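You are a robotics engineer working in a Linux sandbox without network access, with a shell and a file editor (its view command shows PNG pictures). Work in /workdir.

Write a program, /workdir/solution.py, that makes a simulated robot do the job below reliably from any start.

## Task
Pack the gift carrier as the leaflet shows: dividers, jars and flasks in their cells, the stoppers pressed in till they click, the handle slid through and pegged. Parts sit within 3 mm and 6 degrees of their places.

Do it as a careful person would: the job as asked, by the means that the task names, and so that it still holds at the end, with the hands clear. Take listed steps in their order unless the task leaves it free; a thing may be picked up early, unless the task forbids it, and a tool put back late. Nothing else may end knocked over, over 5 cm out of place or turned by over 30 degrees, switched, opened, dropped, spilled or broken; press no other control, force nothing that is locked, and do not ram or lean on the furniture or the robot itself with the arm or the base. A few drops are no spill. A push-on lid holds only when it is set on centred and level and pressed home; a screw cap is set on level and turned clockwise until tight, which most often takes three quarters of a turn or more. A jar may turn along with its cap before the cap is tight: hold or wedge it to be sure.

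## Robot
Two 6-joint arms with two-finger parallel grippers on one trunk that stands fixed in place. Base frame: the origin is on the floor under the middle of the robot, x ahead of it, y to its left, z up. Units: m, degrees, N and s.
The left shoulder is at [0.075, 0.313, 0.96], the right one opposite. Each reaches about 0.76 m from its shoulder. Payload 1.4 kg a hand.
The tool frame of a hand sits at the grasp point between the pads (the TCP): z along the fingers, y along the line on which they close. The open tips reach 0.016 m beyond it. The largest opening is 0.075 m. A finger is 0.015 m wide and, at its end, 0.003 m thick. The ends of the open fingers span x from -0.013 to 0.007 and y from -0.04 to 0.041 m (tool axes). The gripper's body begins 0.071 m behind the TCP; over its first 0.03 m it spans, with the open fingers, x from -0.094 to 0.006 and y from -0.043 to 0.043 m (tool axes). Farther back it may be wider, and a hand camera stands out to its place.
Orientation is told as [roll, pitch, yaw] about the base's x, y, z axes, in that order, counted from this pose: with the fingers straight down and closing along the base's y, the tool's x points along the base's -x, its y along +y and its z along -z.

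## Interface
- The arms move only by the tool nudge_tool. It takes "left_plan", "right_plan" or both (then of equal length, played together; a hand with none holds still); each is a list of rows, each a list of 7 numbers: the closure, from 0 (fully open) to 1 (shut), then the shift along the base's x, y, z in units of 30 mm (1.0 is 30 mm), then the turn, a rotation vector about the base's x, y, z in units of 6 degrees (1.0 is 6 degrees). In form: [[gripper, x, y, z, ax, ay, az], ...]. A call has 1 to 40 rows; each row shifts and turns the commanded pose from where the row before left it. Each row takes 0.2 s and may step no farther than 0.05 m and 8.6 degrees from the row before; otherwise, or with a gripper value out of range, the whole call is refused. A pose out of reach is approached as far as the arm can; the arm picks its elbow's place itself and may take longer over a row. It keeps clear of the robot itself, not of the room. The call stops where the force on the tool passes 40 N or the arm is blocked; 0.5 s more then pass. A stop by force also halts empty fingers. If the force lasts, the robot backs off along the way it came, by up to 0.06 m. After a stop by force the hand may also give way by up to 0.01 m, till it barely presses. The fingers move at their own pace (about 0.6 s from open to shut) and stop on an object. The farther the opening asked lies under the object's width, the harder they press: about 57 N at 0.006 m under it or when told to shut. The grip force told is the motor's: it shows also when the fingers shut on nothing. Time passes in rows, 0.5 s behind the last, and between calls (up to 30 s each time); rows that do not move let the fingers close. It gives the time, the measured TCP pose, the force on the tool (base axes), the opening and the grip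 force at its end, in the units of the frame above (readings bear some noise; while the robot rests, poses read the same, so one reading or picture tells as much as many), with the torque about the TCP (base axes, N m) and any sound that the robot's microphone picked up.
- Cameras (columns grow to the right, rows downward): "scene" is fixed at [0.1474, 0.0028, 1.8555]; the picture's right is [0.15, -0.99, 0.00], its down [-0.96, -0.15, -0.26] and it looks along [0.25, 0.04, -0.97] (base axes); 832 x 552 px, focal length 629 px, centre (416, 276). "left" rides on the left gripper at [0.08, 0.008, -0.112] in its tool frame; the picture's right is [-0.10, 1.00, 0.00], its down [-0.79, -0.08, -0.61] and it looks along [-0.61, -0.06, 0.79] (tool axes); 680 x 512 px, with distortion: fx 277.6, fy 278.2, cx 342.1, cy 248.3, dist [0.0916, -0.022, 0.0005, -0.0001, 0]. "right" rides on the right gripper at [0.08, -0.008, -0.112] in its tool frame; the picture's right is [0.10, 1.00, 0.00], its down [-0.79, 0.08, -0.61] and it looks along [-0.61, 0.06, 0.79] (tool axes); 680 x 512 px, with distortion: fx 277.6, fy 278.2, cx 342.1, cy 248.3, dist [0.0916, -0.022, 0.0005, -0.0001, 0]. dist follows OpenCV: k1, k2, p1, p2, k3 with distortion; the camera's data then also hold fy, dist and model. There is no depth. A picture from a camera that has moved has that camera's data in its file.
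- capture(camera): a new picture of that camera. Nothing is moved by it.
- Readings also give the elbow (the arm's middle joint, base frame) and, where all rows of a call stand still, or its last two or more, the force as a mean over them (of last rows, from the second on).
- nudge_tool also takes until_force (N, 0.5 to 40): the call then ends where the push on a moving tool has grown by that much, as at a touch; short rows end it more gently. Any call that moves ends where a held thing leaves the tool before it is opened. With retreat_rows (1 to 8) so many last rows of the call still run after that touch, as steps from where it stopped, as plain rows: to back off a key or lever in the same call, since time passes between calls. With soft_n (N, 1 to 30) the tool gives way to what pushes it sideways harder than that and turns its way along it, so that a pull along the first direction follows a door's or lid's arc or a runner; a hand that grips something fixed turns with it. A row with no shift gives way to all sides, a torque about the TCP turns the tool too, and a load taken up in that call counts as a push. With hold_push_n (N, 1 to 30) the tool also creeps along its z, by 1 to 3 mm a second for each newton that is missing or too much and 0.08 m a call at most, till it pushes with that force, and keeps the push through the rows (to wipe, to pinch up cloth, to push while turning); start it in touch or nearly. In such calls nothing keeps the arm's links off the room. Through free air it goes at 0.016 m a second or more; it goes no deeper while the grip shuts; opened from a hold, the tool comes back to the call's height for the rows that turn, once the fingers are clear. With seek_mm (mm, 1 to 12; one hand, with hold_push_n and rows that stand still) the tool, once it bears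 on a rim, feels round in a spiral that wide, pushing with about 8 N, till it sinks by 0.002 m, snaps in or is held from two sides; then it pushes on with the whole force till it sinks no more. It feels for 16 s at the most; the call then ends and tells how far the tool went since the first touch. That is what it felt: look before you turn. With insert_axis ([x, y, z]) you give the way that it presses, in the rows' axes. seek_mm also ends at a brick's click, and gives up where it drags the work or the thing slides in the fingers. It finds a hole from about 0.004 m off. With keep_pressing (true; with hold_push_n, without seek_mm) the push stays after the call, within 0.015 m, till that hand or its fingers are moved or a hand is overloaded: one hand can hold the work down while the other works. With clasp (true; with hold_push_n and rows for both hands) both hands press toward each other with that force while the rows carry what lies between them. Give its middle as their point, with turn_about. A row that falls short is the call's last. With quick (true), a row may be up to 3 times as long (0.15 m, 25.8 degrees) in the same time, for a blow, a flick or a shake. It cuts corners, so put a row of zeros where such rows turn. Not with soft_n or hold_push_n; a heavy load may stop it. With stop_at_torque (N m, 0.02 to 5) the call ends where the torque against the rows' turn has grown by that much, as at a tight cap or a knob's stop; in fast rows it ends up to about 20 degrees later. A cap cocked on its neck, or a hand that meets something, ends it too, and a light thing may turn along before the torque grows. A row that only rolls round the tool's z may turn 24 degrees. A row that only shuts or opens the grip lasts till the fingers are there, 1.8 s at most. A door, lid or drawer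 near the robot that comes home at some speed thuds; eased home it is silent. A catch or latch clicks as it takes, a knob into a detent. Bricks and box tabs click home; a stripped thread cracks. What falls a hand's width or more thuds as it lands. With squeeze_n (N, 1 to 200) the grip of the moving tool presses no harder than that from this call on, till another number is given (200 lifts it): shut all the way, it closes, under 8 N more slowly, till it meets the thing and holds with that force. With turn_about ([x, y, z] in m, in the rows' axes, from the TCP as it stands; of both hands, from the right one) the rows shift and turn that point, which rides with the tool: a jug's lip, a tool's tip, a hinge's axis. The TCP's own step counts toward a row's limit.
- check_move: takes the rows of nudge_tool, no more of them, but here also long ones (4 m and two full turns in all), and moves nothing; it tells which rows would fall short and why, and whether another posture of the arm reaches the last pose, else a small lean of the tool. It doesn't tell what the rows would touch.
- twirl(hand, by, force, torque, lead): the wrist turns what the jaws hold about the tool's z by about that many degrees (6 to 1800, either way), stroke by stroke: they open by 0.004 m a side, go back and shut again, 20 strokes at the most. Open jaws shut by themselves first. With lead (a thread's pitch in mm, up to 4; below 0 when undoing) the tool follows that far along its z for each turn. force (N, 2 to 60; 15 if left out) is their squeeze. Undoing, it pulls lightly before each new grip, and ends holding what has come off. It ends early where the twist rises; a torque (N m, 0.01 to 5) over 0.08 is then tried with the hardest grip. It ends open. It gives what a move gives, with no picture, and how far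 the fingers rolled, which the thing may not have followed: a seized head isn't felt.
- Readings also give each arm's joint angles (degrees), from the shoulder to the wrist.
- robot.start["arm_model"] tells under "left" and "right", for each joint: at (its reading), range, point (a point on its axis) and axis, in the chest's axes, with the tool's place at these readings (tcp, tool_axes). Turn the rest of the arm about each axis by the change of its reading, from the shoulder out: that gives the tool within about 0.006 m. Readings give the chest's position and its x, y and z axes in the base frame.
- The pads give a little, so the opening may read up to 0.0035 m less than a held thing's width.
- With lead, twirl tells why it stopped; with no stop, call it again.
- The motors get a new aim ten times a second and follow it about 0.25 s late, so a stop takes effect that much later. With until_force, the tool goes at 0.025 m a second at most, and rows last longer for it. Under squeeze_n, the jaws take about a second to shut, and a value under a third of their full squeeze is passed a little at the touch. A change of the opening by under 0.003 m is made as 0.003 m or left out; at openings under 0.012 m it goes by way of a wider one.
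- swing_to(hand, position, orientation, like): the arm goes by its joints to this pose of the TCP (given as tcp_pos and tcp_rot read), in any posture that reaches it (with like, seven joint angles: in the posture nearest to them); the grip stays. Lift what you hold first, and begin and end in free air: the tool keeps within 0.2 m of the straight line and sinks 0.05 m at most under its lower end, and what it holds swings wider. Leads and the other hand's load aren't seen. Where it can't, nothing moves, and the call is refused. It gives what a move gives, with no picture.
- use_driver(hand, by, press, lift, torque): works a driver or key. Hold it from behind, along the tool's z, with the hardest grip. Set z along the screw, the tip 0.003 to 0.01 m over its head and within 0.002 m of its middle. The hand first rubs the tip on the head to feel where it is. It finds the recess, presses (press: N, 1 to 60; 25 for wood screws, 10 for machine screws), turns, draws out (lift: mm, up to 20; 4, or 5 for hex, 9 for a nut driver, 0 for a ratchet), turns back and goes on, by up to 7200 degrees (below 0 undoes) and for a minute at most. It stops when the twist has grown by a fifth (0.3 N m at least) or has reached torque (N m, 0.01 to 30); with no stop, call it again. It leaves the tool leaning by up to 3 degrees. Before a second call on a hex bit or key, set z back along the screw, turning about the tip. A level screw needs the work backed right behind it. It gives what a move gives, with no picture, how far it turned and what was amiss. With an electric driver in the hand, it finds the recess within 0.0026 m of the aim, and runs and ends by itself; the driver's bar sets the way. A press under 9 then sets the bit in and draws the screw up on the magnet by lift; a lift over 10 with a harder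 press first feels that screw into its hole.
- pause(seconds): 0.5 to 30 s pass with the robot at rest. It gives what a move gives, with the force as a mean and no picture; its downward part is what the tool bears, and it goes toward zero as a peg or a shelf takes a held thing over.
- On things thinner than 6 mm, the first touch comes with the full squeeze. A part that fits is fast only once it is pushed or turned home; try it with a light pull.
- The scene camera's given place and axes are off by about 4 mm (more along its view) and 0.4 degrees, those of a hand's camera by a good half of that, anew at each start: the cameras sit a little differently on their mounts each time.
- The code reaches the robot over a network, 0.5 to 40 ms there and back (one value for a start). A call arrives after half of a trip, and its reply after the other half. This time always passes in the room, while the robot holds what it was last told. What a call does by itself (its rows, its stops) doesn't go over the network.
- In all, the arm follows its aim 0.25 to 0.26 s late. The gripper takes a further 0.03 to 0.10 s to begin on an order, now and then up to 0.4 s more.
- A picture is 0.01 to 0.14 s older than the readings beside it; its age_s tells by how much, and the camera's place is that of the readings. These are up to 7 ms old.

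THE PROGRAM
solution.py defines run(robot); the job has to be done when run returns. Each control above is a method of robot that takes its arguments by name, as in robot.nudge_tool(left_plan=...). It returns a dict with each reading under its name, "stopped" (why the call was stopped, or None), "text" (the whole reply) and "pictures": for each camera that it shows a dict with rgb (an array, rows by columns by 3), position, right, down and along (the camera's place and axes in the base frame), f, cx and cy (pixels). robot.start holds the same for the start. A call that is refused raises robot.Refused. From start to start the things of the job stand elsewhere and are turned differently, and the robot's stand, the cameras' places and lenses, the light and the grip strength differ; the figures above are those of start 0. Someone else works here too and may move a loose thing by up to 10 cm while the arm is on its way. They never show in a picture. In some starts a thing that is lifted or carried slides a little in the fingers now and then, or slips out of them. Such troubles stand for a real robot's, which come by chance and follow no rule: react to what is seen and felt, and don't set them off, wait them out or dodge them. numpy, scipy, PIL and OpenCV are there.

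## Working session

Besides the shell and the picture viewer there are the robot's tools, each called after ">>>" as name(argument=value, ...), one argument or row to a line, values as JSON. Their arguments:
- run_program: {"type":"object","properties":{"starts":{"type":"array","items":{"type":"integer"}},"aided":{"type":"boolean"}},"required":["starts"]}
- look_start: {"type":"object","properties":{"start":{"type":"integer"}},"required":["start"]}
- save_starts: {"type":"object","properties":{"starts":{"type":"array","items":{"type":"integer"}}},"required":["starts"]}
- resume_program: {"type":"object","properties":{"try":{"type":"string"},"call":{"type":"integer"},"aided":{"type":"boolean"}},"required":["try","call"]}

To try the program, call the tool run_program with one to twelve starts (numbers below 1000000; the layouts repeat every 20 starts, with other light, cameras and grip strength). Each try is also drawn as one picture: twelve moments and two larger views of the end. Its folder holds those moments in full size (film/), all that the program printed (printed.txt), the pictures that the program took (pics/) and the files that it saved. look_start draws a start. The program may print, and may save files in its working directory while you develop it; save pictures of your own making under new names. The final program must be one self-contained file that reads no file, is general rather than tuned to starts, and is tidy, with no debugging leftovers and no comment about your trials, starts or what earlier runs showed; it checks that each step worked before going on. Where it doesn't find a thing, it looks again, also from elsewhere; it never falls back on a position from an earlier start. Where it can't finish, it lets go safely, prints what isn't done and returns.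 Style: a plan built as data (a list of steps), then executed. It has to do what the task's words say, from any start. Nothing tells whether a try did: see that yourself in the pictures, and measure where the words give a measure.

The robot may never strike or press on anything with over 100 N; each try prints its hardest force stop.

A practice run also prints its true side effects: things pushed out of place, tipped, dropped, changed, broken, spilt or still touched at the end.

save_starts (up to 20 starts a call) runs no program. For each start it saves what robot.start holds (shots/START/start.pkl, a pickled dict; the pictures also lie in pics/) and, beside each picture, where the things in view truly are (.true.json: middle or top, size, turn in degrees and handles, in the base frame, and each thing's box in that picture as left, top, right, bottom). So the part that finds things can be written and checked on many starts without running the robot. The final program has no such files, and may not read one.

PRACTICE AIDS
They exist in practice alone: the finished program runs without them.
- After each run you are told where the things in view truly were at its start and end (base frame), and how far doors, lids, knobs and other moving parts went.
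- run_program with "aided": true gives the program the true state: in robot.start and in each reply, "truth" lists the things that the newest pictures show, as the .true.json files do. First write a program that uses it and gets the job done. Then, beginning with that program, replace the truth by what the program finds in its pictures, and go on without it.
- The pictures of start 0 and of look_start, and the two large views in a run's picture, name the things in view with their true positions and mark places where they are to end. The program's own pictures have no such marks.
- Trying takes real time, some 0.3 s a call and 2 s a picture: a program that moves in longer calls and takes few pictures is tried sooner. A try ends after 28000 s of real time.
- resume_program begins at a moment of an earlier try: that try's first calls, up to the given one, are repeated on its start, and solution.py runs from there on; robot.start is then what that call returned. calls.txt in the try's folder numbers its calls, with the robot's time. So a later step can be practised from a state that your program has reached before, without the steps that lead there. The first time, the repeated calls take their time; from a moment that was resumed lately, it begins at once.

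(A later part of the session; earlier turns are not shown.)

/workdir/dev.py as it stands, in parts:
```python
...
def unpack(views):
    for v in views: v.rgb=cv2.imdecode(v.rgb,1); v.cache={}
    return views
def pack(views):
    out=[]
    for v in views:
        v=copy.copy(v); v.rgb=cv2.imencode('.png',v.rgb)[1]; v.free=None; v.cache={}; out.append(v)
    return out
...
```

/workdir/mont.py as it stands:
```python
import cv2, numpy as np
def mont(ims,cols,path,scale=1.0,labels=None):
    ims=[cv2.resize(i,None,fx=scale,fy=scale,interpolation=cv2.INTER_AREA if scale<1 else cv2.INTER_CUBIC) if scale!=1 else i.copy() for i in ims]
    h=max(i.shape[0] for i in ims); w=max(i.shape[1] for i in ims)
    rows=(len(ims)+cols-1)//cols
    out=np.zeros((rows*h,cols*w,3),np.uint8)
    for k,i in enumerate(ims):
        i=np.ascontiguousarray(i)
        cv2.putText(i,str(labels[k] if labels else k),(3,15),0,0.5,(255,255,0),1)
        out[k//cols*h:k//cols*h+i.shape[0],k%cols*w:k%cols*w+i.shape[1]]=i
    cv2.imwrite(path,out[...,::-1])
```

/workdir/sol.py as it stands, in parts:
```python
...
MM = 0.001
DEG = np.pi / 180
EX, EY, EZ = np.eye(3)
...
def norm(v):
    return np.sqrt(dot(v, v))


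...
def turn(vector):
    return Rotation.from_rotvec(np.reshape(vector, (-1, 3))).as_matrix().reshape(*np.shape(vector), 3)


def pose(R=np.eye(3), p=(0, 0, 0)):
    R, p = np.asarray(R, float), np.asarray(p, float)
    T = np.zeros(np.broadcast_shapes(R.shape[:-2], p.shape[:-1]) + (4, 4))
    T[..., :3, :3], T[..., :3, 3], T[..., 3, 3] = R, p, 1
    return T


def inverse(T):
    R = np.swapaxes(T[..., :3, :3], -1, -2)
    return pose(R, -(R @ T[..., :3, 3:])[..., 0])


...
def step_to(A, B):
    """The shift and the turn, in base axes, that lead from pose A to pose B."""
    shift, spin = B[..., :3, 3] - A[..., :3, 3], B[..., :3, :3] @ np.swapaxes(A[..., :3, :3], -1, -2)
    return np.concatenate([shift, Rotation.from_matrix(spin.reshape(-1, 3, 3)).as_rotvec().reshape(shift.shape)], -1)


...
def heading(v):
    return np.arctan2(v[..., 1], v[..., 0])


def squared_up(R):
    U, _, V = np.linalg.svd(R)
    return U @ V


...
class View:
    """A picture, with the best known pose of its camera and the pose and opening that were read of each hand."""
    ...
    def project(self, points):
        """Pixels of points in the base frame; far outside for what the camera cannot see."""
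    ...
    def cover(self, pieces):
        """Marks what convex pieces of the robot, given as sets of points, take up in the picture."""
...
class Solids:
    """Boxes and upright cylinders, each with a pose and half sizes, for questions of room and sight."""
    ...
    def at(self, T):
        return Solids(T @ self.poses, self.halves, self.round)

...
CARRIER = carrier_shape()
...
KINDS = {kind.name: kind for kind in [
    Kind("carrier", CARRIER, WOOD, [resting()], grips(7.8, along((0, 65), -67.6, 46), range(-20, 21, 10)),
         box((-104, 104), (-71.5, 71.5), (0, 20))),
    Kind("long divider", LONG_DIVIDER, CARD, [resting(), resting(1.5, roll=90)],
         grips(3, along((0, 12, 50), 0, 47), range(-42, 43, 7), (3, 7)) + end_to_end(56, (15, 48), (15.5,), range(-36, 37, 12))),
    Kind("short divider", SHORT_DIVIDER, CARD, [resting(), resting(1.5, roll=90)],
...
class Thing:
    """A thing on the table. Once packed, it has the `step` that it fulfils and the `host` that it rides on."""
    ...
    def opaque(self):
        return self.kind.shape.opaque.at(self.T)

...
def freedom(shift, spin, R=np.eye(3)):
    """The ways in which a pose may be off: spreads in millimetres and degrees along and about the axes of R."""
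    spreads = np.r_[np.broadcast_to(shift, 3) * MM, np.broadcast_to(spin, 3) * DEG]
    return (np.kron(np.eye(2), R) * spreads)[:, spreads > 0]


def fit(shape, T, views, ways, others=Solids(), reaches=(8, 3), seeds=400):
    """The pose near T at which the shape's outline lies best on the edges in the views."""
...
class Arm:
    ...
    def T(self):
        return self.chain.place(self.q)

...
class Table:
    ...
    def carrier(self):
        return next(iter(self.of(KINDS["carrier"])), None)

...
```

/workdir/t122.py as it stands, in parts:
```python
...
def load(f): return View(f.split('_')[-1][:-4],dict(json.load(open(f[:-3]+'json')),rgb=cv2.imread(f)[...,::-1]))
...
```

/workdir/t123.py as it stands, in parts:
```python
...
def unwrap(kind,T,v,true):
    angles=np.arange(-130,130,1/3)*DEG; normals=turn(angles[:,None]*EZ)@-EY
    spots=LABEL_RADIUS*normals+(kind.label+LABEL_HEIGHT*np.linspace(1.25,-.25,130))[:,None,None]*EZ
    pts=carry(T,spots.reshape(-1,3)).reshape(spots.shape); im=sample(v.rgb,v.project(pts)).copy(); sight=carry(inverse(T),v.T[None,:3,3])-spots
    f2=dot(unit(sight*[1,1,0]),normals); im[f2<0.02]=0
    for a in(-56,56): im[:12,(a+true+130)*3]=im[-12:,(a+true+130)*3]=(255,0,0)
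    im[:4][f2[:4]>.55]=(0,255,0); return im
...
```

View /workdir/v/x.jpg

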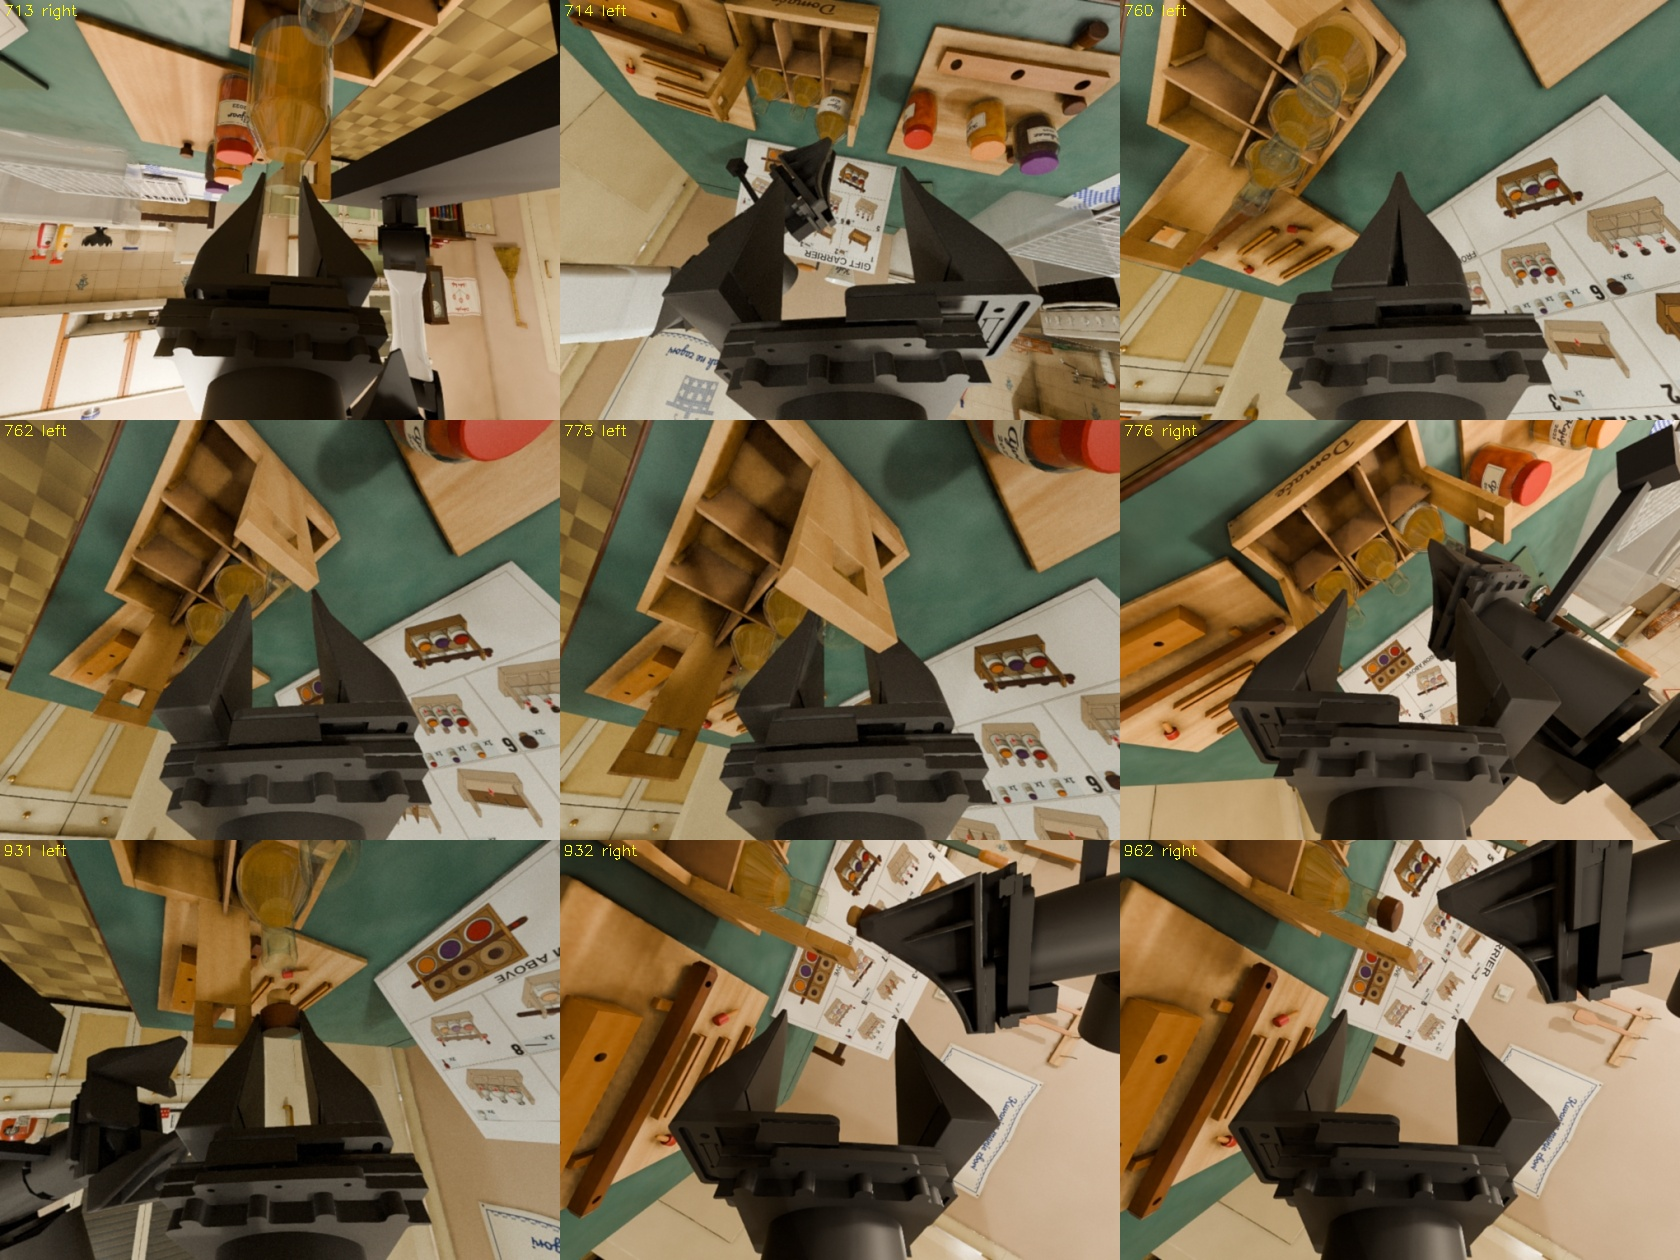

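```bash
cd /workdir; cat > t130.py <<'EOF'
import sys,glob,cv2,json,numpy as np
from mont import mont
from sol import View
run='070_start222'
fs=[f for f in sorted(glob.glob('runs/%s/pics/*.png'%run),key=lambda f:int(f.split('/')[-1].split('_')[0])) if not f.split('/')[-1].startswith('000')]
caps=dict((int(l.split()[0]),f) for l,f in zip([l for l in open('runs/%s/calls.txt'%run) if 'capture' in l],fs))
ims=[];lab=[]
for c,z in ((714,.90),(776,.85),(810,.85),(838,.85),(870,.85),(904,.85),(760,.84),(794,.84),(822,.84),(854,.84),(888,.84),(791,.84)):
    f=caps[c]; name=f.split('_')[-1][:-4]; j=json.load(open(f[:-4]+'.json')); P=np.array([[.398,.07,z]])
    rgb=cv2.imread(f)[...,::-1]; v=View(name,dict(j,rgb=rgb)); p=v.project(P)[0]
    s=.055*v.focal[0]/np.linalg.norm(v.T[:3,3]-P[0]); M=np.array([[190/s,0,190-p[0]*190/s],[0,190/s,190-p[1]*190/s]])
    ims.append(cv2.warpAffine(np.ascontiguousarray(rgb),M,(380,380),flags=cv2.INTER_CUBIC)); lab.append('%d %s'%(c,name[0]))
mont(ims,4,'v/x.jpg',labels=lab)
EOF
python t130.py; sed -n 1,150p src/k_plan.py
```

```text
# ---------------------------------------------------------------- choosing grips

BACK_OFF = 56 * MM


def leaning(angle):
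    """The motion of a standing card that turns about its top."""
    hinge = pose(p=47 * MM * EZ)
    return hinge @ pose(turn(EX * angle)) @ inverse(hinge)


class Stand:
    """A pose at which a thing is taken or left; it comes and goes along `way`.

    `choices` are the poses that will do for the hand, with the play of the open fingers on each side and a cost.
    A thing may be let go some millimetres `short` of its place. A card may be taken some degrees `askew`, with its top
    towards the robot, for it gives in its rack, and what can roll may be taken some millimetres `aside`.
    At the far end of its way a thing is turned by `swing` degrees.
    """

    def __init__(self, T, way, plays=(10, 7, 4.5), short=(), askew=(), aside=(), swing=0):
        self.T, self.way, self.swing = T, np.asarray(way, float), swing
        poses = ([T] + [moved(T, unit(way) * each * MM) for each in short]
                 + [T @ leaning(each * DEG * np.sign(T[0, 1]) - T[2, 1]) for each in askew]
                 + [moved(T, unit(np.cross(EZ, T[:3, 2])) * each * MM) for each in aside])
        self.choices = [(each, play * MM, rank + 0.5 * tight) for rank, each in enumerate(poses) for tight, play in enumerate(plays)]

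    def has_on_its_way(self, thing):
        offset = thing.middle - carry(self.T, thing.kind.middle[None])[0]
        aside = offset - unit(self.way) * np.clip(offset @ unit(self.way), 0, norm(self.way))
        return norm(aside) < 8 * MM and norm(step_to(thing.twin_near(self.T), self.T)[3:]) < 15 * DEG

    def lift(self, T, side):
        """The motion that takes a thing from one of the choices to the far end of its way."""
        return pose(turn(EZ * self.swing * SIDES[side] * DEG), self.T[:3, 3] + self.way) @ pose(p=-T[:3, 3])


class Hold:
    """A way to have the hand on a thing at a stand: the thing's pose, the fingers' play and what it costs."""

    def __init__(self, T, play, cost):
        self.T, self.play, self.cost = T, play, cost


def backed(tools, distance):
    return tools @ pose(p=-distance * EZ)


def comfort(arm, tools, widths, play, lift, around, own, daring):
    """What it costs an arm to have its hand at each of a stack of poses on a thing, which comes or goes by the motion `lift`.

    The hand has to be clear of the solids `around`, less `daring`, and of the thing's `own` while it is open.
    """
    far = lift @ tools
    stages = [(tools, 0, around), (tools, play, around + own), (backed(tools, BACK_OFF / 2), play, around + own),
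              (backed(tools, BACK_OFF), play, around + own), (far, 0, around)]
    way = (far - tools)[:, :3, 3]
    stages += [(moved(tools, way * share), 0, around) for share in np.linspace(0, 1, int(norm(way).min() / 0.025) + 2)[1:-1]]
    angles = np.array([arm.chain.solve(stage[0]) for stage in stages])
    slack = arm.chain.slack(angles).min(axis=0)
    off_axis = norm(arm.chain.frames(angles[0])[1][:, 4, :2] - arm.chain.base[:2])
    live = np.flatnonzero((slack > 2 * DEG) & (off_axis > 0.11))
    room, cost = np.full(len(tools), np.inf), np.full(len(tools), np.inf)
    for q, (_, spare, solids) in zip(angles, stages):
        if len(live):
            balls = arm.balls(q[live], np.minimum(widths[live] + 2 * spare, OPEN))
            room[live] = np.minimum(room[live], solids.gap(*balls, most=10 * MM).min(axis=-1))
            live = live[room[live] > -daring]
    cost[live] = (3 * np.exp(-room[live] / (2 * MM)) + 2 * np.exp(-slack[live] / (6 * DEG))
                  + 0.8 * angle_between(tools[live, :3, 2], -EZ) ** 2 + 0.3 * (angles[0, live, 4:] ** 2) @ [1, 0.3])
    return cost


def holds(rig, arm, thing, stand, grips, widths, daring=0.0):
    """For each grip: the best way for an arm to have it on a thing at a stand. What is on its way in is not turned round."""
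    kind, around, own = thing.kind, rig.surroundings(thing), thing.solids + rig.table.riders(thing)
    twins = inverse(thing.twin_near(stand.T)) @ thing.T[None] if thing is arm.held and stand.has_on_its_way(thing) else kind.twins
    best = [Hold(stand.T, 0, np.inf)] * len(grips)
    for T, play, price in stand.choices:
        tools = T @ twins @ grips[:, None]
        costs = np.full(tools.shape[:2], np.inf)
        worth_it = (tools[..., 2, 2] < 0) & np.array([[hold.cost > price + 1.5] for hold in best])
        if worth_it.any():
            costs[worth_it] = price + comfort(arm, tools[worth_it], widths[np.nonzero(worth_it)[0]], play,
                                              stand.lift(T, arm.side), around, own.at(T @ inverse(thing.twin_near(T))), daring)
        best = [Hold(T @ twins[row.argmin()], play, row.min()) if row.min() < hold.cost else hold for hold, row in zip(best, costs)]
    return best


def free_spots(rig, thing, count):
    """Places on the table or a board, well apart, with room for a thing and a hand, and the room of each."""
    table, size = rig.table, thing.kind.radius
    solids = table.solids(thing) + table.fittings
    level = cv2.morphologyEx(np.uint8(table.ground < BOARD), cv2.MORPH_GRADIENT, np.ones((3, 3))) == 0
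    room, headroom = (
        cv2.distanceTransform(np.uint8(mask & (solids.gap(AREA + (table.ground + height)[..., None] * EZ, most=6 * MM) > 3 * MM)),
                              cv2.DIST_L2, 5) * CELL for mask, height in ((table.open & level, 6 * MM), (table.open, 36 * MM)))
    reach = np.array([np.abs(norm(AREA[..., :2] - arm.chain.base[:2]) - 0.37) for arm in rig.arms.values()])
    worth = np.where(room > min(size, 30 * MM) + 6 * MM, np.minimum(room, size + 15 * MM) + 0.7 * np.minimum(headroom, 0.11), -9)
    for place in table.bad_spots:
        worth[norm(AREA[..., :2] - place[:2]) < size + 20 * MM] = -9
    for number in range(count):
        cell = np.unravel_index(np.argmax(worth - 0.3 * [*reach, *[reach.max(axis=0)] * 2][number % 4]), worth.shape)
        if worth[cell] > 0:
            yield AREA[cell] + table.ground[cell] * EZ, room[cell]
        worth[norm(AREA - AREA[cell]) < size + 40 * MM] = -9


def stopovers(rig, thing):
    """Stands at which a thing can be put down to be taken anew, each with a cost. A lying vessel keeps the same side up."""
    kind, table, solids = thing.kind, rig.table, rig.table.solids(thing) + rig.table.fittings
    roll = pose(turn(EZ * kind.filled * heading(thing.T[2, :3] * [-1, 1, 1])))
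    for place, room in free_spots(rig, thing, 8):
        for rest in kind.stopovers:
            upright = kind.round and rest[2, 2] > 0.9
            for yaw in [0] if upright and not kind.filled else np.arange(0, 360 if kind.round else 180, 30) * DEG:
                T = pose(turn(yaw * EZ), place) @ moved(rest, -carry(rest, kind.middle[None])[0] * [1, 1, 0]) @ roll
                under = cell_of(carry(T, kind.core))
                level = (table.open[under] & (table.ground[under] == place[2])).all()
                if level and solids.gap(carry(T, kind.skin) + 5 * MM * EZ).min() > 4 * MM:
                    risk = 2 * table.perils(kind, T).sum() if kind.shape is PEG else 4 * (kind.filled and not upright)
                    yield Stand(T, 35 * MM * EZ, (9,)), 2 + risk + 2 * np.exp(-room / (40 * MM))


def shared(giver, kind, grip, width, costs):
    """The `costs` of the other hand's grips, for each twin of a card; infinite where the giver's hand, in its grip, is in the way."""
    middles, radii, spread = giver.rig.other(giver).hand
    tools, solids = kind.twins @ kind.grips[:, None], (giver.body + finger_solids(width + ROOM)).at(grip)
    room = solids.gap(carry(np.array([tools, backed(tools, BACK_OFF)]), middles + ROOM * spread), radii).min(axis=(0, -1))
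    return np.where(room > ROOM, costs[:, None], np.inf)


def first_leg(rig, thing, way_out, goal):
    """The arm, the grip, the hold and the next stand on the cheapest way to bring a thing to its goal.

    For a thing that has been shunned before, very tight holds will do, and a card may be passed from hand to hand.
    """
    kind, arms = thing.kind, list(rig.arms.values())
    askew = (5, 10, 15) if kind.tint is CARD and thing.T[2, 2] > 0.9 and not thing.step else ()
    here = Stand(thing.T, way_out, (7.5, 3.5), askew=askew, aside=(3.5, -3.5) if kind.round and abs(thing.T[2, 2]) < 0.7 else ())
    for daring in (0, 3 * MM, 6 * MM)[:2 + bool(thing.shunned)]:
        stands, tolls, found = [here, goal], [0, 0], []
        for more in ([], stopovers(rig, thing))[:1 if thing.step or kind.tint is CARD or kind.shape is CARRIER else 2]:
            for stand, toll in more:
                stands.append(stand)
                tolls.append(toll)
            found += [[holds(rig, arm, thing, stand, kind.grips, kind.widths, daring) for arm in arms] for stand in stands[len(found):]]
            costs = np.array([[[hold.cost for hold in row] for row in rows] for rows in found])
            costs[0] += thing.handicap
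            legs = np.array([(costs + cost + kind.costs).min(axis=(1, 2)) + toll + 0.1 for cost, toll in zip(costs, tolls)])
```

View /workdir/v/x.jpg

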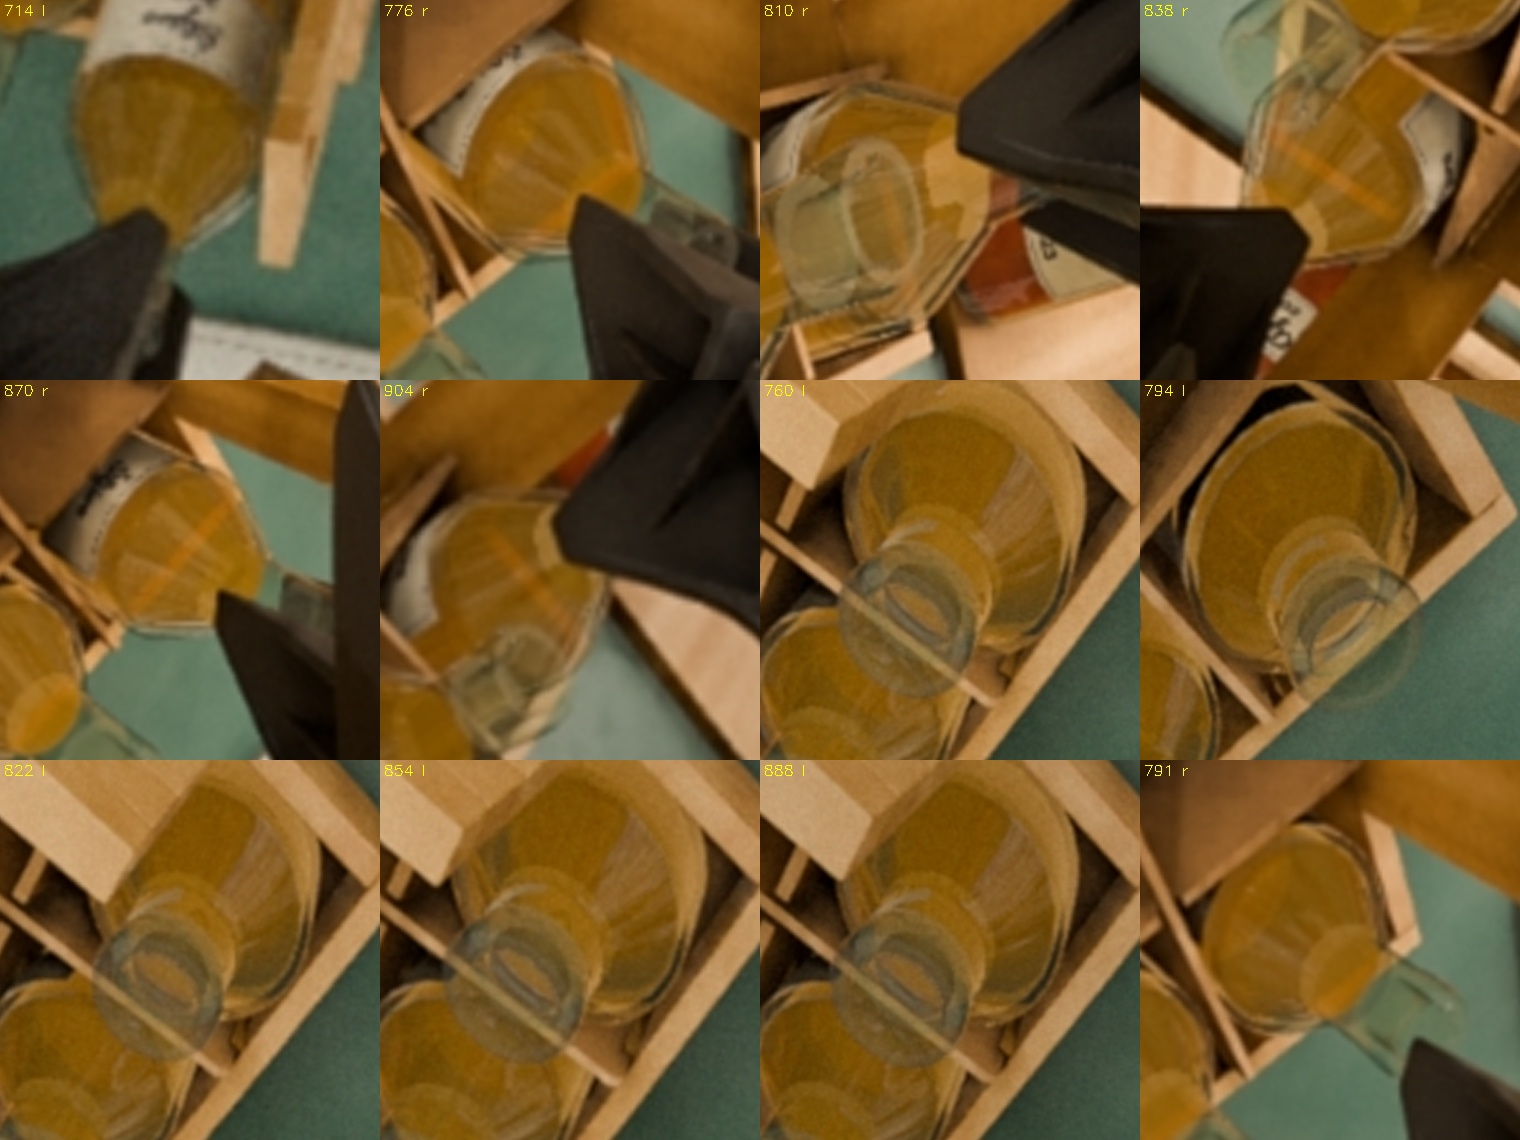

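```bash
cd /workdir && cat t122.py; echo ------; cat t123.py; sed -n 1,31p src/l_sight.py
```

```text
"""collects hover views of vessels from unaided runs, with the true final turn"""
from dev import *
import json,sys
RUNS={ # cx cy yaw, flasks at x=+65,0,-65, jars at -65,0,65
'065_start209':(365,23,-90,(-92,-92,-92),(-95,-91,-90)),'065_start211':(378,-60,-91,(-93,-92,-92),(-91,-90,-93)),'065_start212':(402,6,-90,(-89,-90,-91),(-91,-91,-91)),
'065_start213':(366,160,-89,(-89,-93,-90),(-88,-89,-89)),'065_start217':(409,127,-90,(-89,-89,-90),(-90,-90,-90)),'065_start220':(413,83,-89,(-89,-90,-90),(-89,-125,-91)),
'066_start206':(365,58,-89,(-88,-88,-89),(-87,-89,-90)),'066_start210':(365,35,-90,(-89,-91,-90),(-90,-90,-90)),'066_start214':(410,-4,-92,(-85,-92,-93),(-96,-90,-92)),
'066_start215':(378,17,-91,(-92,-90,-97),(-90,-91,-92)),'066_start216':(369,33,-89,(-89,-91,-90),(-90,-89,-90)),'066_start218':(380,54,-90,(-88,-90,-91),(-91,-90,-90)),
'066_start219':(409,-14,-91,(-91,-90,-89),(-91,-90,-90)),'066_start240':(409,84,-90,(-89,-90,-91),(-90,-98,-89))}
names=['flask']*3+['ajvar jar','plum butter jar','apricot jar']; seats=[(65,32.5),(0,32.5),(-65,32.5),(-65,-32.5),(0,-32.5),(65,-32.5)]
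def load(f): return View(f.split('_')[-1][:-4],dict(json.load(open(f[:-3]+'json')),rgb=cv2.imread(f)[...,::-1]))
if __name__=='__main__':
  for key in list(RUNS)[int(sys.argv[1])::2]:
    cx,cy,yaw,fl,ja=RUNS[key]; run='runs/'+key; C=pose(turn(EZ*yaw*DEG),np.array([cx,cy,760])*MM); out=[]
    fs=[f for f in sorted(glob.glob(run+'/pics/*.png'),key=lambda f:int(f.split('/')[-1].split('_')[0])) if not f.split('/')[-1].startswith('000')]
    caps=[(int(l.split()[0]),f) for l,f in zip([l for l in open(run+'/calls.txt') if 'capture' in l],fs)]
    found={}
    for (c,f),(d,g) in zip(caps,caps[1:]):
        if d!=c+1 or 'scene' in f+g: continue
        j=json.load(open(f[:-3]+'json')); A=squared_up(np.stack([j['right'],j['down'],j['along']],1)); s=1 if 'left' in f else -1
        Rm=squared_up(np.array([[-.1*s,1,0],[-.79,-.08*s,-.61],[-.61,-.06*s,.79]]).T); tcp=np.array(j['position'])-A@Rm.T@[.08,.008*s,-.112]
        p=carry(inverse(C),tcp[None])[0]*1e3
        if not 160<p[2]<215: continue
        k=int(np.argmin([np.hypot(*(p[:2]-q)) for q in seats]))
        if np.hypot(*(p[:2]-seats[k]))>30: continue
        V=[load(f),load(g)]; ok=True
        for v in V:
            m=max((fit(CARRIER,C,[v],freedom(a,b),Solids(),(24,12,6,3,2),1500) for a,b in((12,4),(6,2))),key=lambda m:m.score*m.count**.2); v.T=C@inverse(m.T)@v.T; v.sc=m.score
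        kind=KINDS[names[k]]; T=C@pose(p=np.r_[seats[k],85.5]*MM)
        m=max((fit(kind.shape,T,V,freedom(a,b),CARRIER.opaque.at(C),(12,6,3,2),1500) for a,b in((3,1.5),(6,3))),key=lambda m:m.score)
        if m.score<.45 or norm(m.T[:3,3]-T[:3,3])>.012: continue
        T=m.T@pose(turn(EZ*(yaw*DEG-heading(m.T[:3,0]))))
        found[k]=(key,c,names[k],k,(fl+ja)[k]-yaw,C,T,pack(V),m.score,[v.sc for v in V])
    print(key,[(x[1],x[3],round(x[8],2),np.round(x[9],2).tolist()) for x in found.values()],flush=True)
    pickle.dump(list(found.values()),open('data/hov_%s.pkl'%key,'wb'))
------
from dev import *
import sys
H=[x for f in sorted(glob.glob('data/hov_*.pkl')) for x in pickle.load(open(f,'rb'))]
def unwrap(kind,T,v,true):
    angles=np.arange(-130,130,1/3)*DEG; normals=turn(angles[:,None]*EZ)@-EY
    spots=LABEL_RADIUS*normals+(kind.label+LABEL_HEIGHT*np.linspace(1.25,-.25,130))[:,None,None]*EZ
    pts=carry(T,spots.reshape(-1,3)).reshape(spots.shape); im=sample(v.rgb,v.project(pts)).copy(); sight=carry(inverse(T),v.T[None,:3,3])-spots
    f2=dot(unit(sight*[1,1,0]),normals); im[f2<0.02]=0
    for a in(-56,56): im[:12,(a+true+130)*3]=im[-12:,(a+true+130)*3]=(255,0,0)
    im[:4][f2[:4]>.55]=(0,255,0); return im
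if __name__=='__main__':
  ims=[]
  for key,c,name,k,true,C,T,V,sc,scs in H:
    if abs(true)<4 or abs(true)>20: continue
    row=[unwrap(KINDS[name],T,v,true) for v in unpack(V)]; cv2.putText(row[0],'%s %d %s true %d'%(key[-3:],c,name[:5],true),(2,30),0,.6,(255,255,0),1); ims.append(np.hstack(row))
  cv2.imwrite('v/x.jpg',np.vstack(ims)[...,::-1]); print(len(H))
# ---------------------------------------------------------------- keeping track of things

def best_fit(rig, thing, views, ways, wider, starts=()):
    """The match of a thing within `ways` of its known pose, or within `wider` ones or near other `starts` if that is clearly better."""
    shape, screens = thing.shape, rig.table.screens(thing)
    near = fit(shape, thing.T, views, ways, screens, (8, 4, 2))
    far = max([fit(shape, thing.T, views, wider, screens, (24, 12, 6, 3, 2), 1500)]
              + [fit(shape, T, views, wider / 3, screens, (8, 4, 2)) for T in starts],
              key=lambda match: match.score * (match.count > 0.6 * near.count))
    match = far if far.score > near.score + 0.05 else near
    if match.score < thing.kind.sure - 0.17:
        raise Lost(f"the {thing.kind.name} is not where it was")
    return match


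def locate(rig, thing, views, shift=1.5, lift=0.7, tilt=None):
    """Updates the pose of a thing at rest, and gives the score. A loose card may lean, and a lying stopper may have tipped."""
    kind, T, starts = thing.kind, thing.T, ()
    spin = 50 / (kind.radius / MM)
    ways = leeway(kind, T, shift, lift, spin / 2 if tilt is None else tilt, spin)
    if kind.tint is CARD and tilt is None:
        ways = np.c_[ways, np.r_[0, 0, 0, 3 * DEG * T[:3, 0]]]
    if kind.shape is STOPPER and abs(T[2, 2]) < 0.8:
        place = np.r_[thing.middle[:2], rig.table.ground[cell_of(thing.middle)]]
        starts = [moved(kind.put_at(rest, place, heading(T[:3, 2])), step * MM * unit(T[:3, 2] * [1, 1, 0]))
                  for rest in kind.rests if abs(rest[2, 2]) < 0.8 for step in range(-15, 16, 5)]
    match = best_fit(rig, thing, views, ways, 3 * ways, starts)
    rig.table.put(thing, match.T)
    return match.score
```

```bash
cd /workdir && cat > t131.py <<'EOF'
from dev import *
from t122 import load
from t123 import unwrap
run='runs/070_start222'
fs=[f for f in sorted(glob.glob(run+'/pics/*.png'),key=lambda f:int(f.split('/')[-1].split('_')[0])) if not f.split('/')[-1].startswith('000')]
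caps=dict((int(l.split()[0]),f) for l,f in zip([l for l in open(run+'/calls.txt') if 'capture' in l],fs))
yaw=-87; C=pose(turn(EZ*yaw*DEG),np.array([369,4,760])*MM); kind=KINDS['flask']; ims=[]
for c,z in ((713,85.5),(775,25.5),(809,25.5),(837,25.5),(869,25.5),(903,25.5)):
    V=[load(caps[c]),load(caps[c+1])]
    for v in V:
        m=max((fit(CARRIER,C,[v],freedom(a,b),Solids(),(24,12,6,3,2),1500) for a,b in((12,4),(6,2))),key=lambda m:m.score*m.count**.2); v.T=C@inverse(m.T)@v.T; v.sc=m.score
    T=C@pose(p=np.r_[-65,32.5,z]*MM)
    m=max((fit(kind.shape,T,V,freedom(a,b),CARRIER.opaque.at(C),(12,6,3,2),1500) for a,b in((3,1.5),(6,3))),key=lambda m:m.score)
    T=m.T@pose(turn(EZ*(yaw*DEG-heading(m.T[:3,0])))); print(c,round(m.score,2),[round(v.sc,2) for v in V],(inverse(C)@T)[:3,3]*1e3)
    im=unwrap(kind,T,V[1],0); cv2.putText(im,str(c+1),(2,30),0,.6,(255,255,0),1); ims.append(im)
cv2.imwrite('v/x.jpg',cv2.resize(np.vstack(ims)[...,::-1],None,fx=1.5,fy=1.2))
EOF
OMP_NUM_THREADS=1 timeout 200 python t131.py
```

```text
713 0.5 [np.float64(0.57), np.float64(0.65)] [-62.31  30.23  78.37]
775 0.47 [np.float64(0.58), np.float64(0.62)] [-67.28  29.51  22.22]
809 0.47 [np.float64(0.57), np.float64(0.67)] [-67.66  31.13  20.76]
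837 0.45 [np.float64(0.57), np.float64(0.68)] [-67.38  33.    24.53]
869 0.44 [np.float64(0.58), np.float64(0.41)] [-64.73  35.57  22.83]
903 0.42 [np.float64(0.59), np.float64(0.7)] [-66.24  34.27  22.34]
```

View /workdir/v/x.jpg

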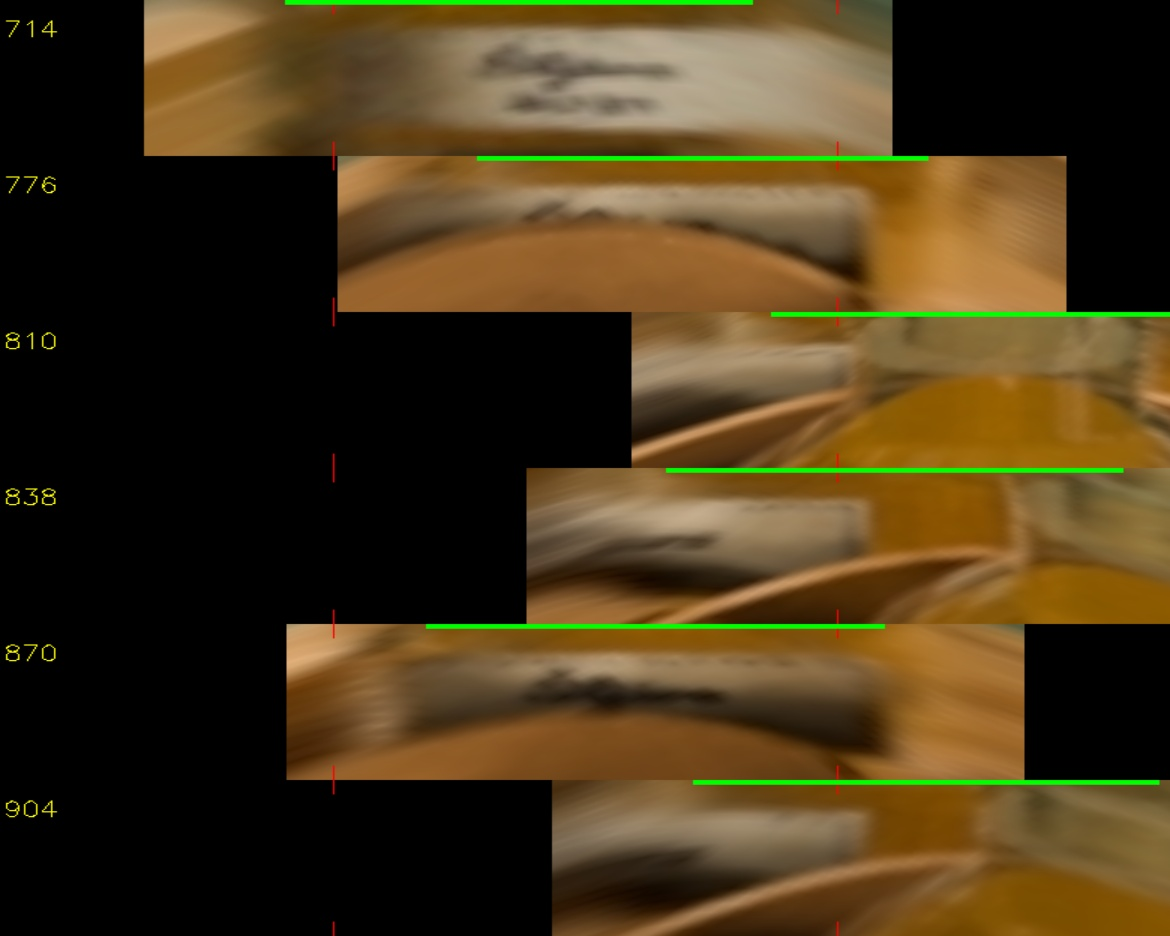

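```bash
cd /workdir && cat t124.py; echo -----; cat t127.py; echo ----; cat t125.py; ls data | grep -E "face|lab" | head -30; ls runs/06[789]*/ | head -60
```

```text
from dev import *
import sys,json,sol,inspect,importlib
import fallback6
src=inspect.getsource(sol.read_label); old='np.minimum(blue / paper - 1, 1)'; assert old in src
def dz(s,b='blue'): return [(old,'np.interp(%s / paper, [0, %g if kind.writing else 1, 1, 2], [-1, 0, 0, 1])'%(b,s))]
k=lambda n:[('merit + 7 *','merit + %d *'%n)]
alts={'now':[],'.25':dz(.25),'.35':dz(.35),'.5':dz(.5),'.35k10':dz(.35)+k(10),'.35 blank':dz(.35,'blank'),'.5 blank':dz(.5,'blank')}
F={}
for k,a in alts.items():
    g=dict(vars(sol)); s=src
    for x,y in a: assert x in s; s=s.replace(x,y)
    exec(s,g); F[k]=g['read_label']
-----
from t124 import *
from t126 import faces
print(list(F)); E=[]
for tag,kind,T0,others,screens,C,V,true,err in faces(sys.argv[1]):
    tb=type('T',(),dict(fittings=Solids(),carrier=Thing(KINDS['carrier'],C),solids=lambda s,t:others,put=lambda s,t,T:None))(); R=type('R',(),dict(table=tb))
    e=[(heading(fn(R,Thing(kind,T0),V)[:3,0])/DEG-true+180)%360-180 for fn in F.values()]; E.append(e); print(tag,kind.name[:5],'true %.1f'%true,np.round(e,1))
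----
from t124 import *
from t123 import H
class Tb:
    fittings=Solids()
    def solids(s,t): return s.carrier.solids
    def put(s,t,T): t.T=T
print(list(F)); E=[]
for key,c,name,k,true,C,T,V,sc,scs in H:
    tb=Tb(); tb.carrier=Thing(KINDS['carrier'],C); R=type('R',(),dict(table=tb)); unpack(V)
    for v in V: v.cover([])
    old=heading(fallback6.read_label(R,Thing(KINDS[name],T),V)[:3,0])/DEG
    e=[heading(fn(R,Thing(KINDS[name],T),V)[:3,0])/DEG-old-true for fn in F.values()]; E.append(e)
    if np.abs(e).max()>3: print(key[-3:],c,name[:5],'final',true,'old %.1f'%old,np.round(e,1))
print(np.minimum(np.abs(E),10).mean(0))
lab.npy
runs/067_start182/:
calls.txt
ck109.pkl
ck140.pkl
ck189.pkl
ck206.pkl
ck225.pkl
ck51.pkl
ck68.pkl
ck90.pkl
dev.txt
film
film.png
log.pkl
ov_3.jpg
ov_3_109.jpg
ov_3_68.jpg
pics
printed.txt
solution.py
tour109.pkl
tour189.pkl
tr136.pkl
tr86.pkl

runs/067_start214/:
calls.txt
ck51.pkl
ck68.pkl
ck86.pkl
dev.txt
film
film.png
log.pkl
ov_3.jpg
pics
printed.txt
solution.py

runs/067_start215/:
calls.txt
ck50.pkl
ck67.pkl
ck85.pkl
dev.txt
film
film.png
log.pkl
ov_3.jpg
pics
printed.txt
solution.py

runs/067_start220/:
calls.txt
ck114.pkl
ck51.pkl
ck68.pkl
ck95.pkl
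dev.txt
```

```bash
cd /workdir && cat > t132.py <<'EOF'
from dev import *
from t122 import load
import sol,fallback6
run='runs/070_start222'
fs=[f for f in sorted(glob.glob(run+'/pics/*.png'),key=lambda f:int(f.split('/')[-1].split('_')[0])) if not f.split('/')[-1].startswith('000')]
caps=dict((int(l.split()[0]),f) for l,f in zip([l for l in open(run+'/calls.txt') if 'capture' in l],fs))
yaw=-87; C=pose(turn(EZ*yaw*DEG),np.array([369,4,760])*MM); kind=KINDS['flask']; ims=[]
class Tb:
    fittings=Solids()
    def solids(s,t): return s.carrier.solids
    def put(s,t,T): t.T=T
def rot(f):
    j=json.load(open(f[:-3]+'json')); return squared_up(np.stack([j['right'],j['down'],j['along']],1))
import json
for c,d in ((713,716),(716,730),(730,755),(762,775),(775,790)):
    a,b=[rot(caps[x]) for x in (c,d)]
    print(c,d,caps[c][-9:],caps[d][-9:],np.round(step_to(pose(a),pose(b))[3:]/DEG,1))
for c,z in ((713,85.5),(775,25.5)):
    V=[load(caps[c]),load(caps[c+1])]
    for v in V:
        m=max((fit(CARRIER,C,[v],freedom(a,b),Solids(),(24,12,6,3,2),1500) for a,b in((12,4),(6,2))),key=lambda m:m.score*m.count**.2); v.T=C@inverse(m.T)@v.T; v.sc=m.score
    T=C@pose(p=np.r_[-65,32.5,z]*MM)
    m=max((fit(kind.shape,T,V,freedom(a,b),CARRIER.opaque.at(C),(12,6,3,2),1500) for a,b in((3,1.5),(6,3))),key=lambda m:m.score)
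    T=m.T@pose(turn(EZ*(yaw*DEG-heading(m.T[:3,0]))))
    pickle.dump((C,T,pack(V)),open('data/s222_%d.pkl'%c,'wb'))
    V=unpack(pack(V))
    for v in V: v.cover([])
    tb=Tb(); tb.carrier=Thing(KINDS['carrier'],C); R=type('R',(),dict(table=tb))
    print(c,[[round(heading(fn(R,Thing(kind,T@pose(turn(EZ*a*DEG))),V)[:3,0])/DEG+a,1) for a in(-10,-5,0,5)] for fn in (sol.read_label,)])
EOF
OMP_NUM_THREADS=1 timeout 200 python t132.py
```

```text
713 716 right.png right.png [ 0.1 -0.  -0.2]
716 730 right.png right.png [ 0.9 -0.7  7.1]
730 755 right.png right.png [-0.4 -0.8  0.2]
762 775 _left.png _left.png [-0.1 -0.5  0.7]
775 790 _left.png _left.png [-0.4 -0.6  0.2]
713 [[np.float64(-10.0), np.float64(-5.0), np.float64(-1.0), np.float64(-1.0)]]
775 [[np.float64(-10.0), np.float64(-5.0), np.float64(0.0), np.float64(5.0)]]
```

```bash
cd /workdir && sed -n 185,244p src/k_plan.py; sed -n 95,112p src/l_sight.py; grep -n "LABEL_" src/e_parts.py; cat cfg.json; cat t126.py; grep -n "face" harness.py
```

```text
def vantage(rig, arm, points, whence, solids, screens, least=0.0):
    """Joint angles from which a hand's camera sees the points well, from one of the directions `whence` if it can.

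    The share of the points that it sees, and the cosine to that direction, have to reach `least`.
    """
    count, draw, centre = 20000, rig.draw, points.mean(axis=0)
    bearing, rise, roll, pitch = draw.uniform([-180, 8, -180, -28], [180, 70, 180, 4], (count, 4)).T[..., None] * DEG
    distance = draw.uniform(0.16, 0.42, (count, 1))
    along_ray = turn(bearing * EZ) @ turn((np.pi / 2 + rise) * EY) @ turn(roll * EZ)
    cameras = pose(along_ray @ turn(pitch * EX), centre - distance * along_ray[..., 2])
    q = arm.chain.solve(cameras @ inverse(arm.chain.mount))
    facing = np.max(-along_ray[..., 2] @ np.transpose(whence), axis=1, initial=0)
    worth = (0.25 + facing ** 2) / distance[:, 0] - 0.5 * norm(np.nan_to_num(q - arm.q) * JOINT_COST)
    live = np.flatnonzero((arm.chain.slack(q) > 7 * DEG) & (np.abs(q[:, 4]) < 65 * DEG) & (facing >= least)
                          & (norm(arm.chain.frames(q)[1][:, 4, :2] - arm.chain.base[:2]) > 0.12))
    batches = np.array_split(live[np.argsort(-worth[live])], len(live) // 300 + 1)
    clear = (k for batch in batches for k in batch[arm.clearance(q[batch], solids, OPEN) > 1.4 * ROOM])
    shares = ((k, 1 - screens.hides(points, cameras[k, :3, 3]).mean()) for k in clear)
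    shown = dict(itertools.islice((each for each in shares if each[1] >= least), 80))
    if not shown:
        raise NoWay(f"the {arm.side} camera cannot get a view")
    return q[max(shown, key=lambda k: worth[k] * shown[k] ** 2)]


def side_view(rig, arm, thing, tool):
    """Joint angles not far from a pose of the tool, from which the camera sees a thing from one side, past the shut fingers."""
    shifts = rig.draw.uniform([-60, -60, -45], [30, 60, 0], (120, 3)) * MM
    tools, points, screens = tool @ pose(p=shifts), carry(thing.T, thing.kind.probes), rig.table.screens(thing)
    q, fingers = arm.chain.solve(tools), finger_solids(0)
    room = np.min([arm.clearance(q, rig.obstacles(arm), opening) for opening in (0, OPEN / 2, OPEN)], axis=0)
    live = np.flatnonzero((arm.chain.slack(q) > 4 * DEG) & (room > 0.8 * ROOM))

    def worth(k):
        hidden = (screens + fingers.at(tools[k])).hides(points, (tools[k] @ arm.chain.mount)[:3, 3])
        return (1 - hidden.mean()) * (0.04 + abs(shifts[k, 1] + 8 * MM * SIDES[arm.side])) / (0.2 + norm(shifts[k]))

    if not len(live):
        raise NoWay(f"there is no room beside the {thing.kind.name}")
    return q[max(live, key=worth)]


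def berth_for_carrier(rig, carrier):
    """The pose, square and near the robot, to which the carrier can be slid, or its own if that is as good."""
    table = rig.table
    around = table.solids(carrier) + table.fittings
    outline = carrier.kind.skin[(carrier.kind.skin[:, 2] < 30 * MM) & (np.abs(carrier.kind.skin[:, :2]) > [0.1, 0.07]).any(axis=1)]
    x, y, yaw = np.meshgrid(np.arange(0.30, 0.5, 0.01), carrier.T[1, 3] + np.arange(-0.06, 0.061, 0.006), np.arange(-105, -74, 5) * DEG)
    poses = np.r_[carrier.T[None], pose(turn(yaw.reshape(-1, 1) * EZ), np.c_[x.ravel(), y.ravel(), np.full(x.size, TABLE)])]
    poses = poses[(poses[:, 0, 3] > table.edge + 0.088) | (np.arange(len(poses)) == 0)]
    gaps = around.gap(carry(poses, outline[::3])).min(axis=1)
    cost = (((poses[:, 0, 3] - 0.36) / 0.04) ** 2 + (poses[:, 1, 3] / 0.15) ** 2 + ((heading(poses[:, :3, 0]) / DEG + 90) / 8) ** 2
            + 6 * np.exp(-gaps / (8 * MM)))
    cost[0] -= 1.5
    for k in np.argsort(cost):
        passed = stepped(carrier.T, step_to(carrier.T, poses[k]) * np.linspace(0, 1, 12)[:, None])
        if k == 0 or around.gap(carry(passed, outline)).min() > min(6 * MM, gaps[0] - 2 * MM):
            return poses[k] if k else None



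def gauge(rig, arm, views):
    """Updates how the held thing lies in the hand, from the hand's own view and any others. It may have slid or swung."""
    thing, tool = arm.held, views[0].T @ inverse(arm.chain.mount)
    rig.table.put(thing, tool @ arm.seat)
    ways = freedom((1.5, 0.7, 1.5), (0.25 if thing.kind.tint is CARD else 1, 2, 1), tool[:3, :3])
    if thing.kind.round:
        ways[3:] -= np.outer(thing.T[:3, 2], thing.T[:3, 2] @ ways[3:])
    pads = tool @ pose(p=8 * MM * EZ)
    ways[:3] += np.cross(pads[:3, 3] - thing.T[:3, 3], ways[3:].T).T
    usual = ways * ([1, 1, 1, 0.25, 0.15, 0.25] if thing.kind.filled else 1)
    down = unit(np.cross(tool[:3, 1], np.cross(tool[:3, 1], EZ)))
    starts = [moved(thing.T, slid * MM * down) for slid in (-8, -4, 0, 4, 8, 12)]
    starts += [pads @ pose(turn(angle * DEG * EY)) @ inverse(pads) @ thing.T for angle in (-32, -24, -16, -8, 8, 16, 24, 32)]
    rig.table.put(thing, best_fit(rig, thing, views, usual, 3 * ways, starts).T)
    arm.seat, arm.grip = inverse(tool) @ thing.T, inverse(arm.T) @ thing.T


54:LABEL_ARC, LABEL_HEIGHT, LABEL_RADIUS = 112 * DEG, 32 * MM, 28.2 * MM
{"troubles":3,"until":4,"skip":[0,1,2,6,7,8]}
from dev import *
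import sys,harness
def faces(pat):
    for f in sorted(glob.glob(pat)):
        name,T0,others,screens,C,V,free,d,ym=pickle.load(open(f,'rb')); unpack(V)
        for v,fr in zip(V,free): v.free=fr
        yield f.split('/')[1][-3:]+' '+f.split('face')[-1][:-4],KINDS[name],T0,others,screens,C,V,d-float(ym.split()[1]),float(ym.split()[1])
if __name__=='__main__':
  ims=[]
  for tag,kind,T0,others,screens,C,V,true,err in faces(sys.argv[1]):
    if abs(err)<float(sys.argv[2]): continue
    T=T0@pose(turn(EZ*true*DEG)); row=[]
    for v in V:
        angles=np.arange(-130,130,1/3)*DEG; normals=turn(angles[:,None]*EZ)@-EY
        spots=LABEL_RADIUS*normals+(kind.label+LABEL_HEIGHT*np.linspace(1.25,-.25,130))[:,None,None]*EZ
        pts=carry(T,spots.reshape(-1,3)).reshape(spots.shape); im=sample(v.rgb,v.project(pts)).copy(); sight=carry(inverse(T),v.T[None,:3,3])-spots
        f2=dot(unit(sight*[1,1,0]),normals); im[f2<0.02]=0; hid=~in_sight(v,pts,others+CELLS.at(C))&(f2>.02); hid[::2]=0; hid[:,::2]=0; im[hid]=(0,80,255)
        for a in(-56,56): im[:12,(a+130)*3]=im[-12:,(a+130)*3]=(255,0,0)
        im[:4][f2[:4]>.55]=(0,255,0); row.append(im)
    cv2.putText(row[0],'%s %s err %.1f'%(tag,kind.name[:5],err),(2,30),0,.6,(255,255,0),1); ims.append(np.hstack(row))
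  cv2.imwrite('v/x.jpg',np.vstack(ims)[...,::-1])
53:        if sys._getframe(1).f_code.co_name=='face': pickle.dump((thing.kind.name,T0,rig.table.solids(thing)+rig.table.fittings,rig.table.screens(thing),rig.table.carrier.T,pack(views),[v.free for v in views],d,yaw_miss(rig,thing)),open('face%d.pkl'%S['r'].n,'wb'))
```

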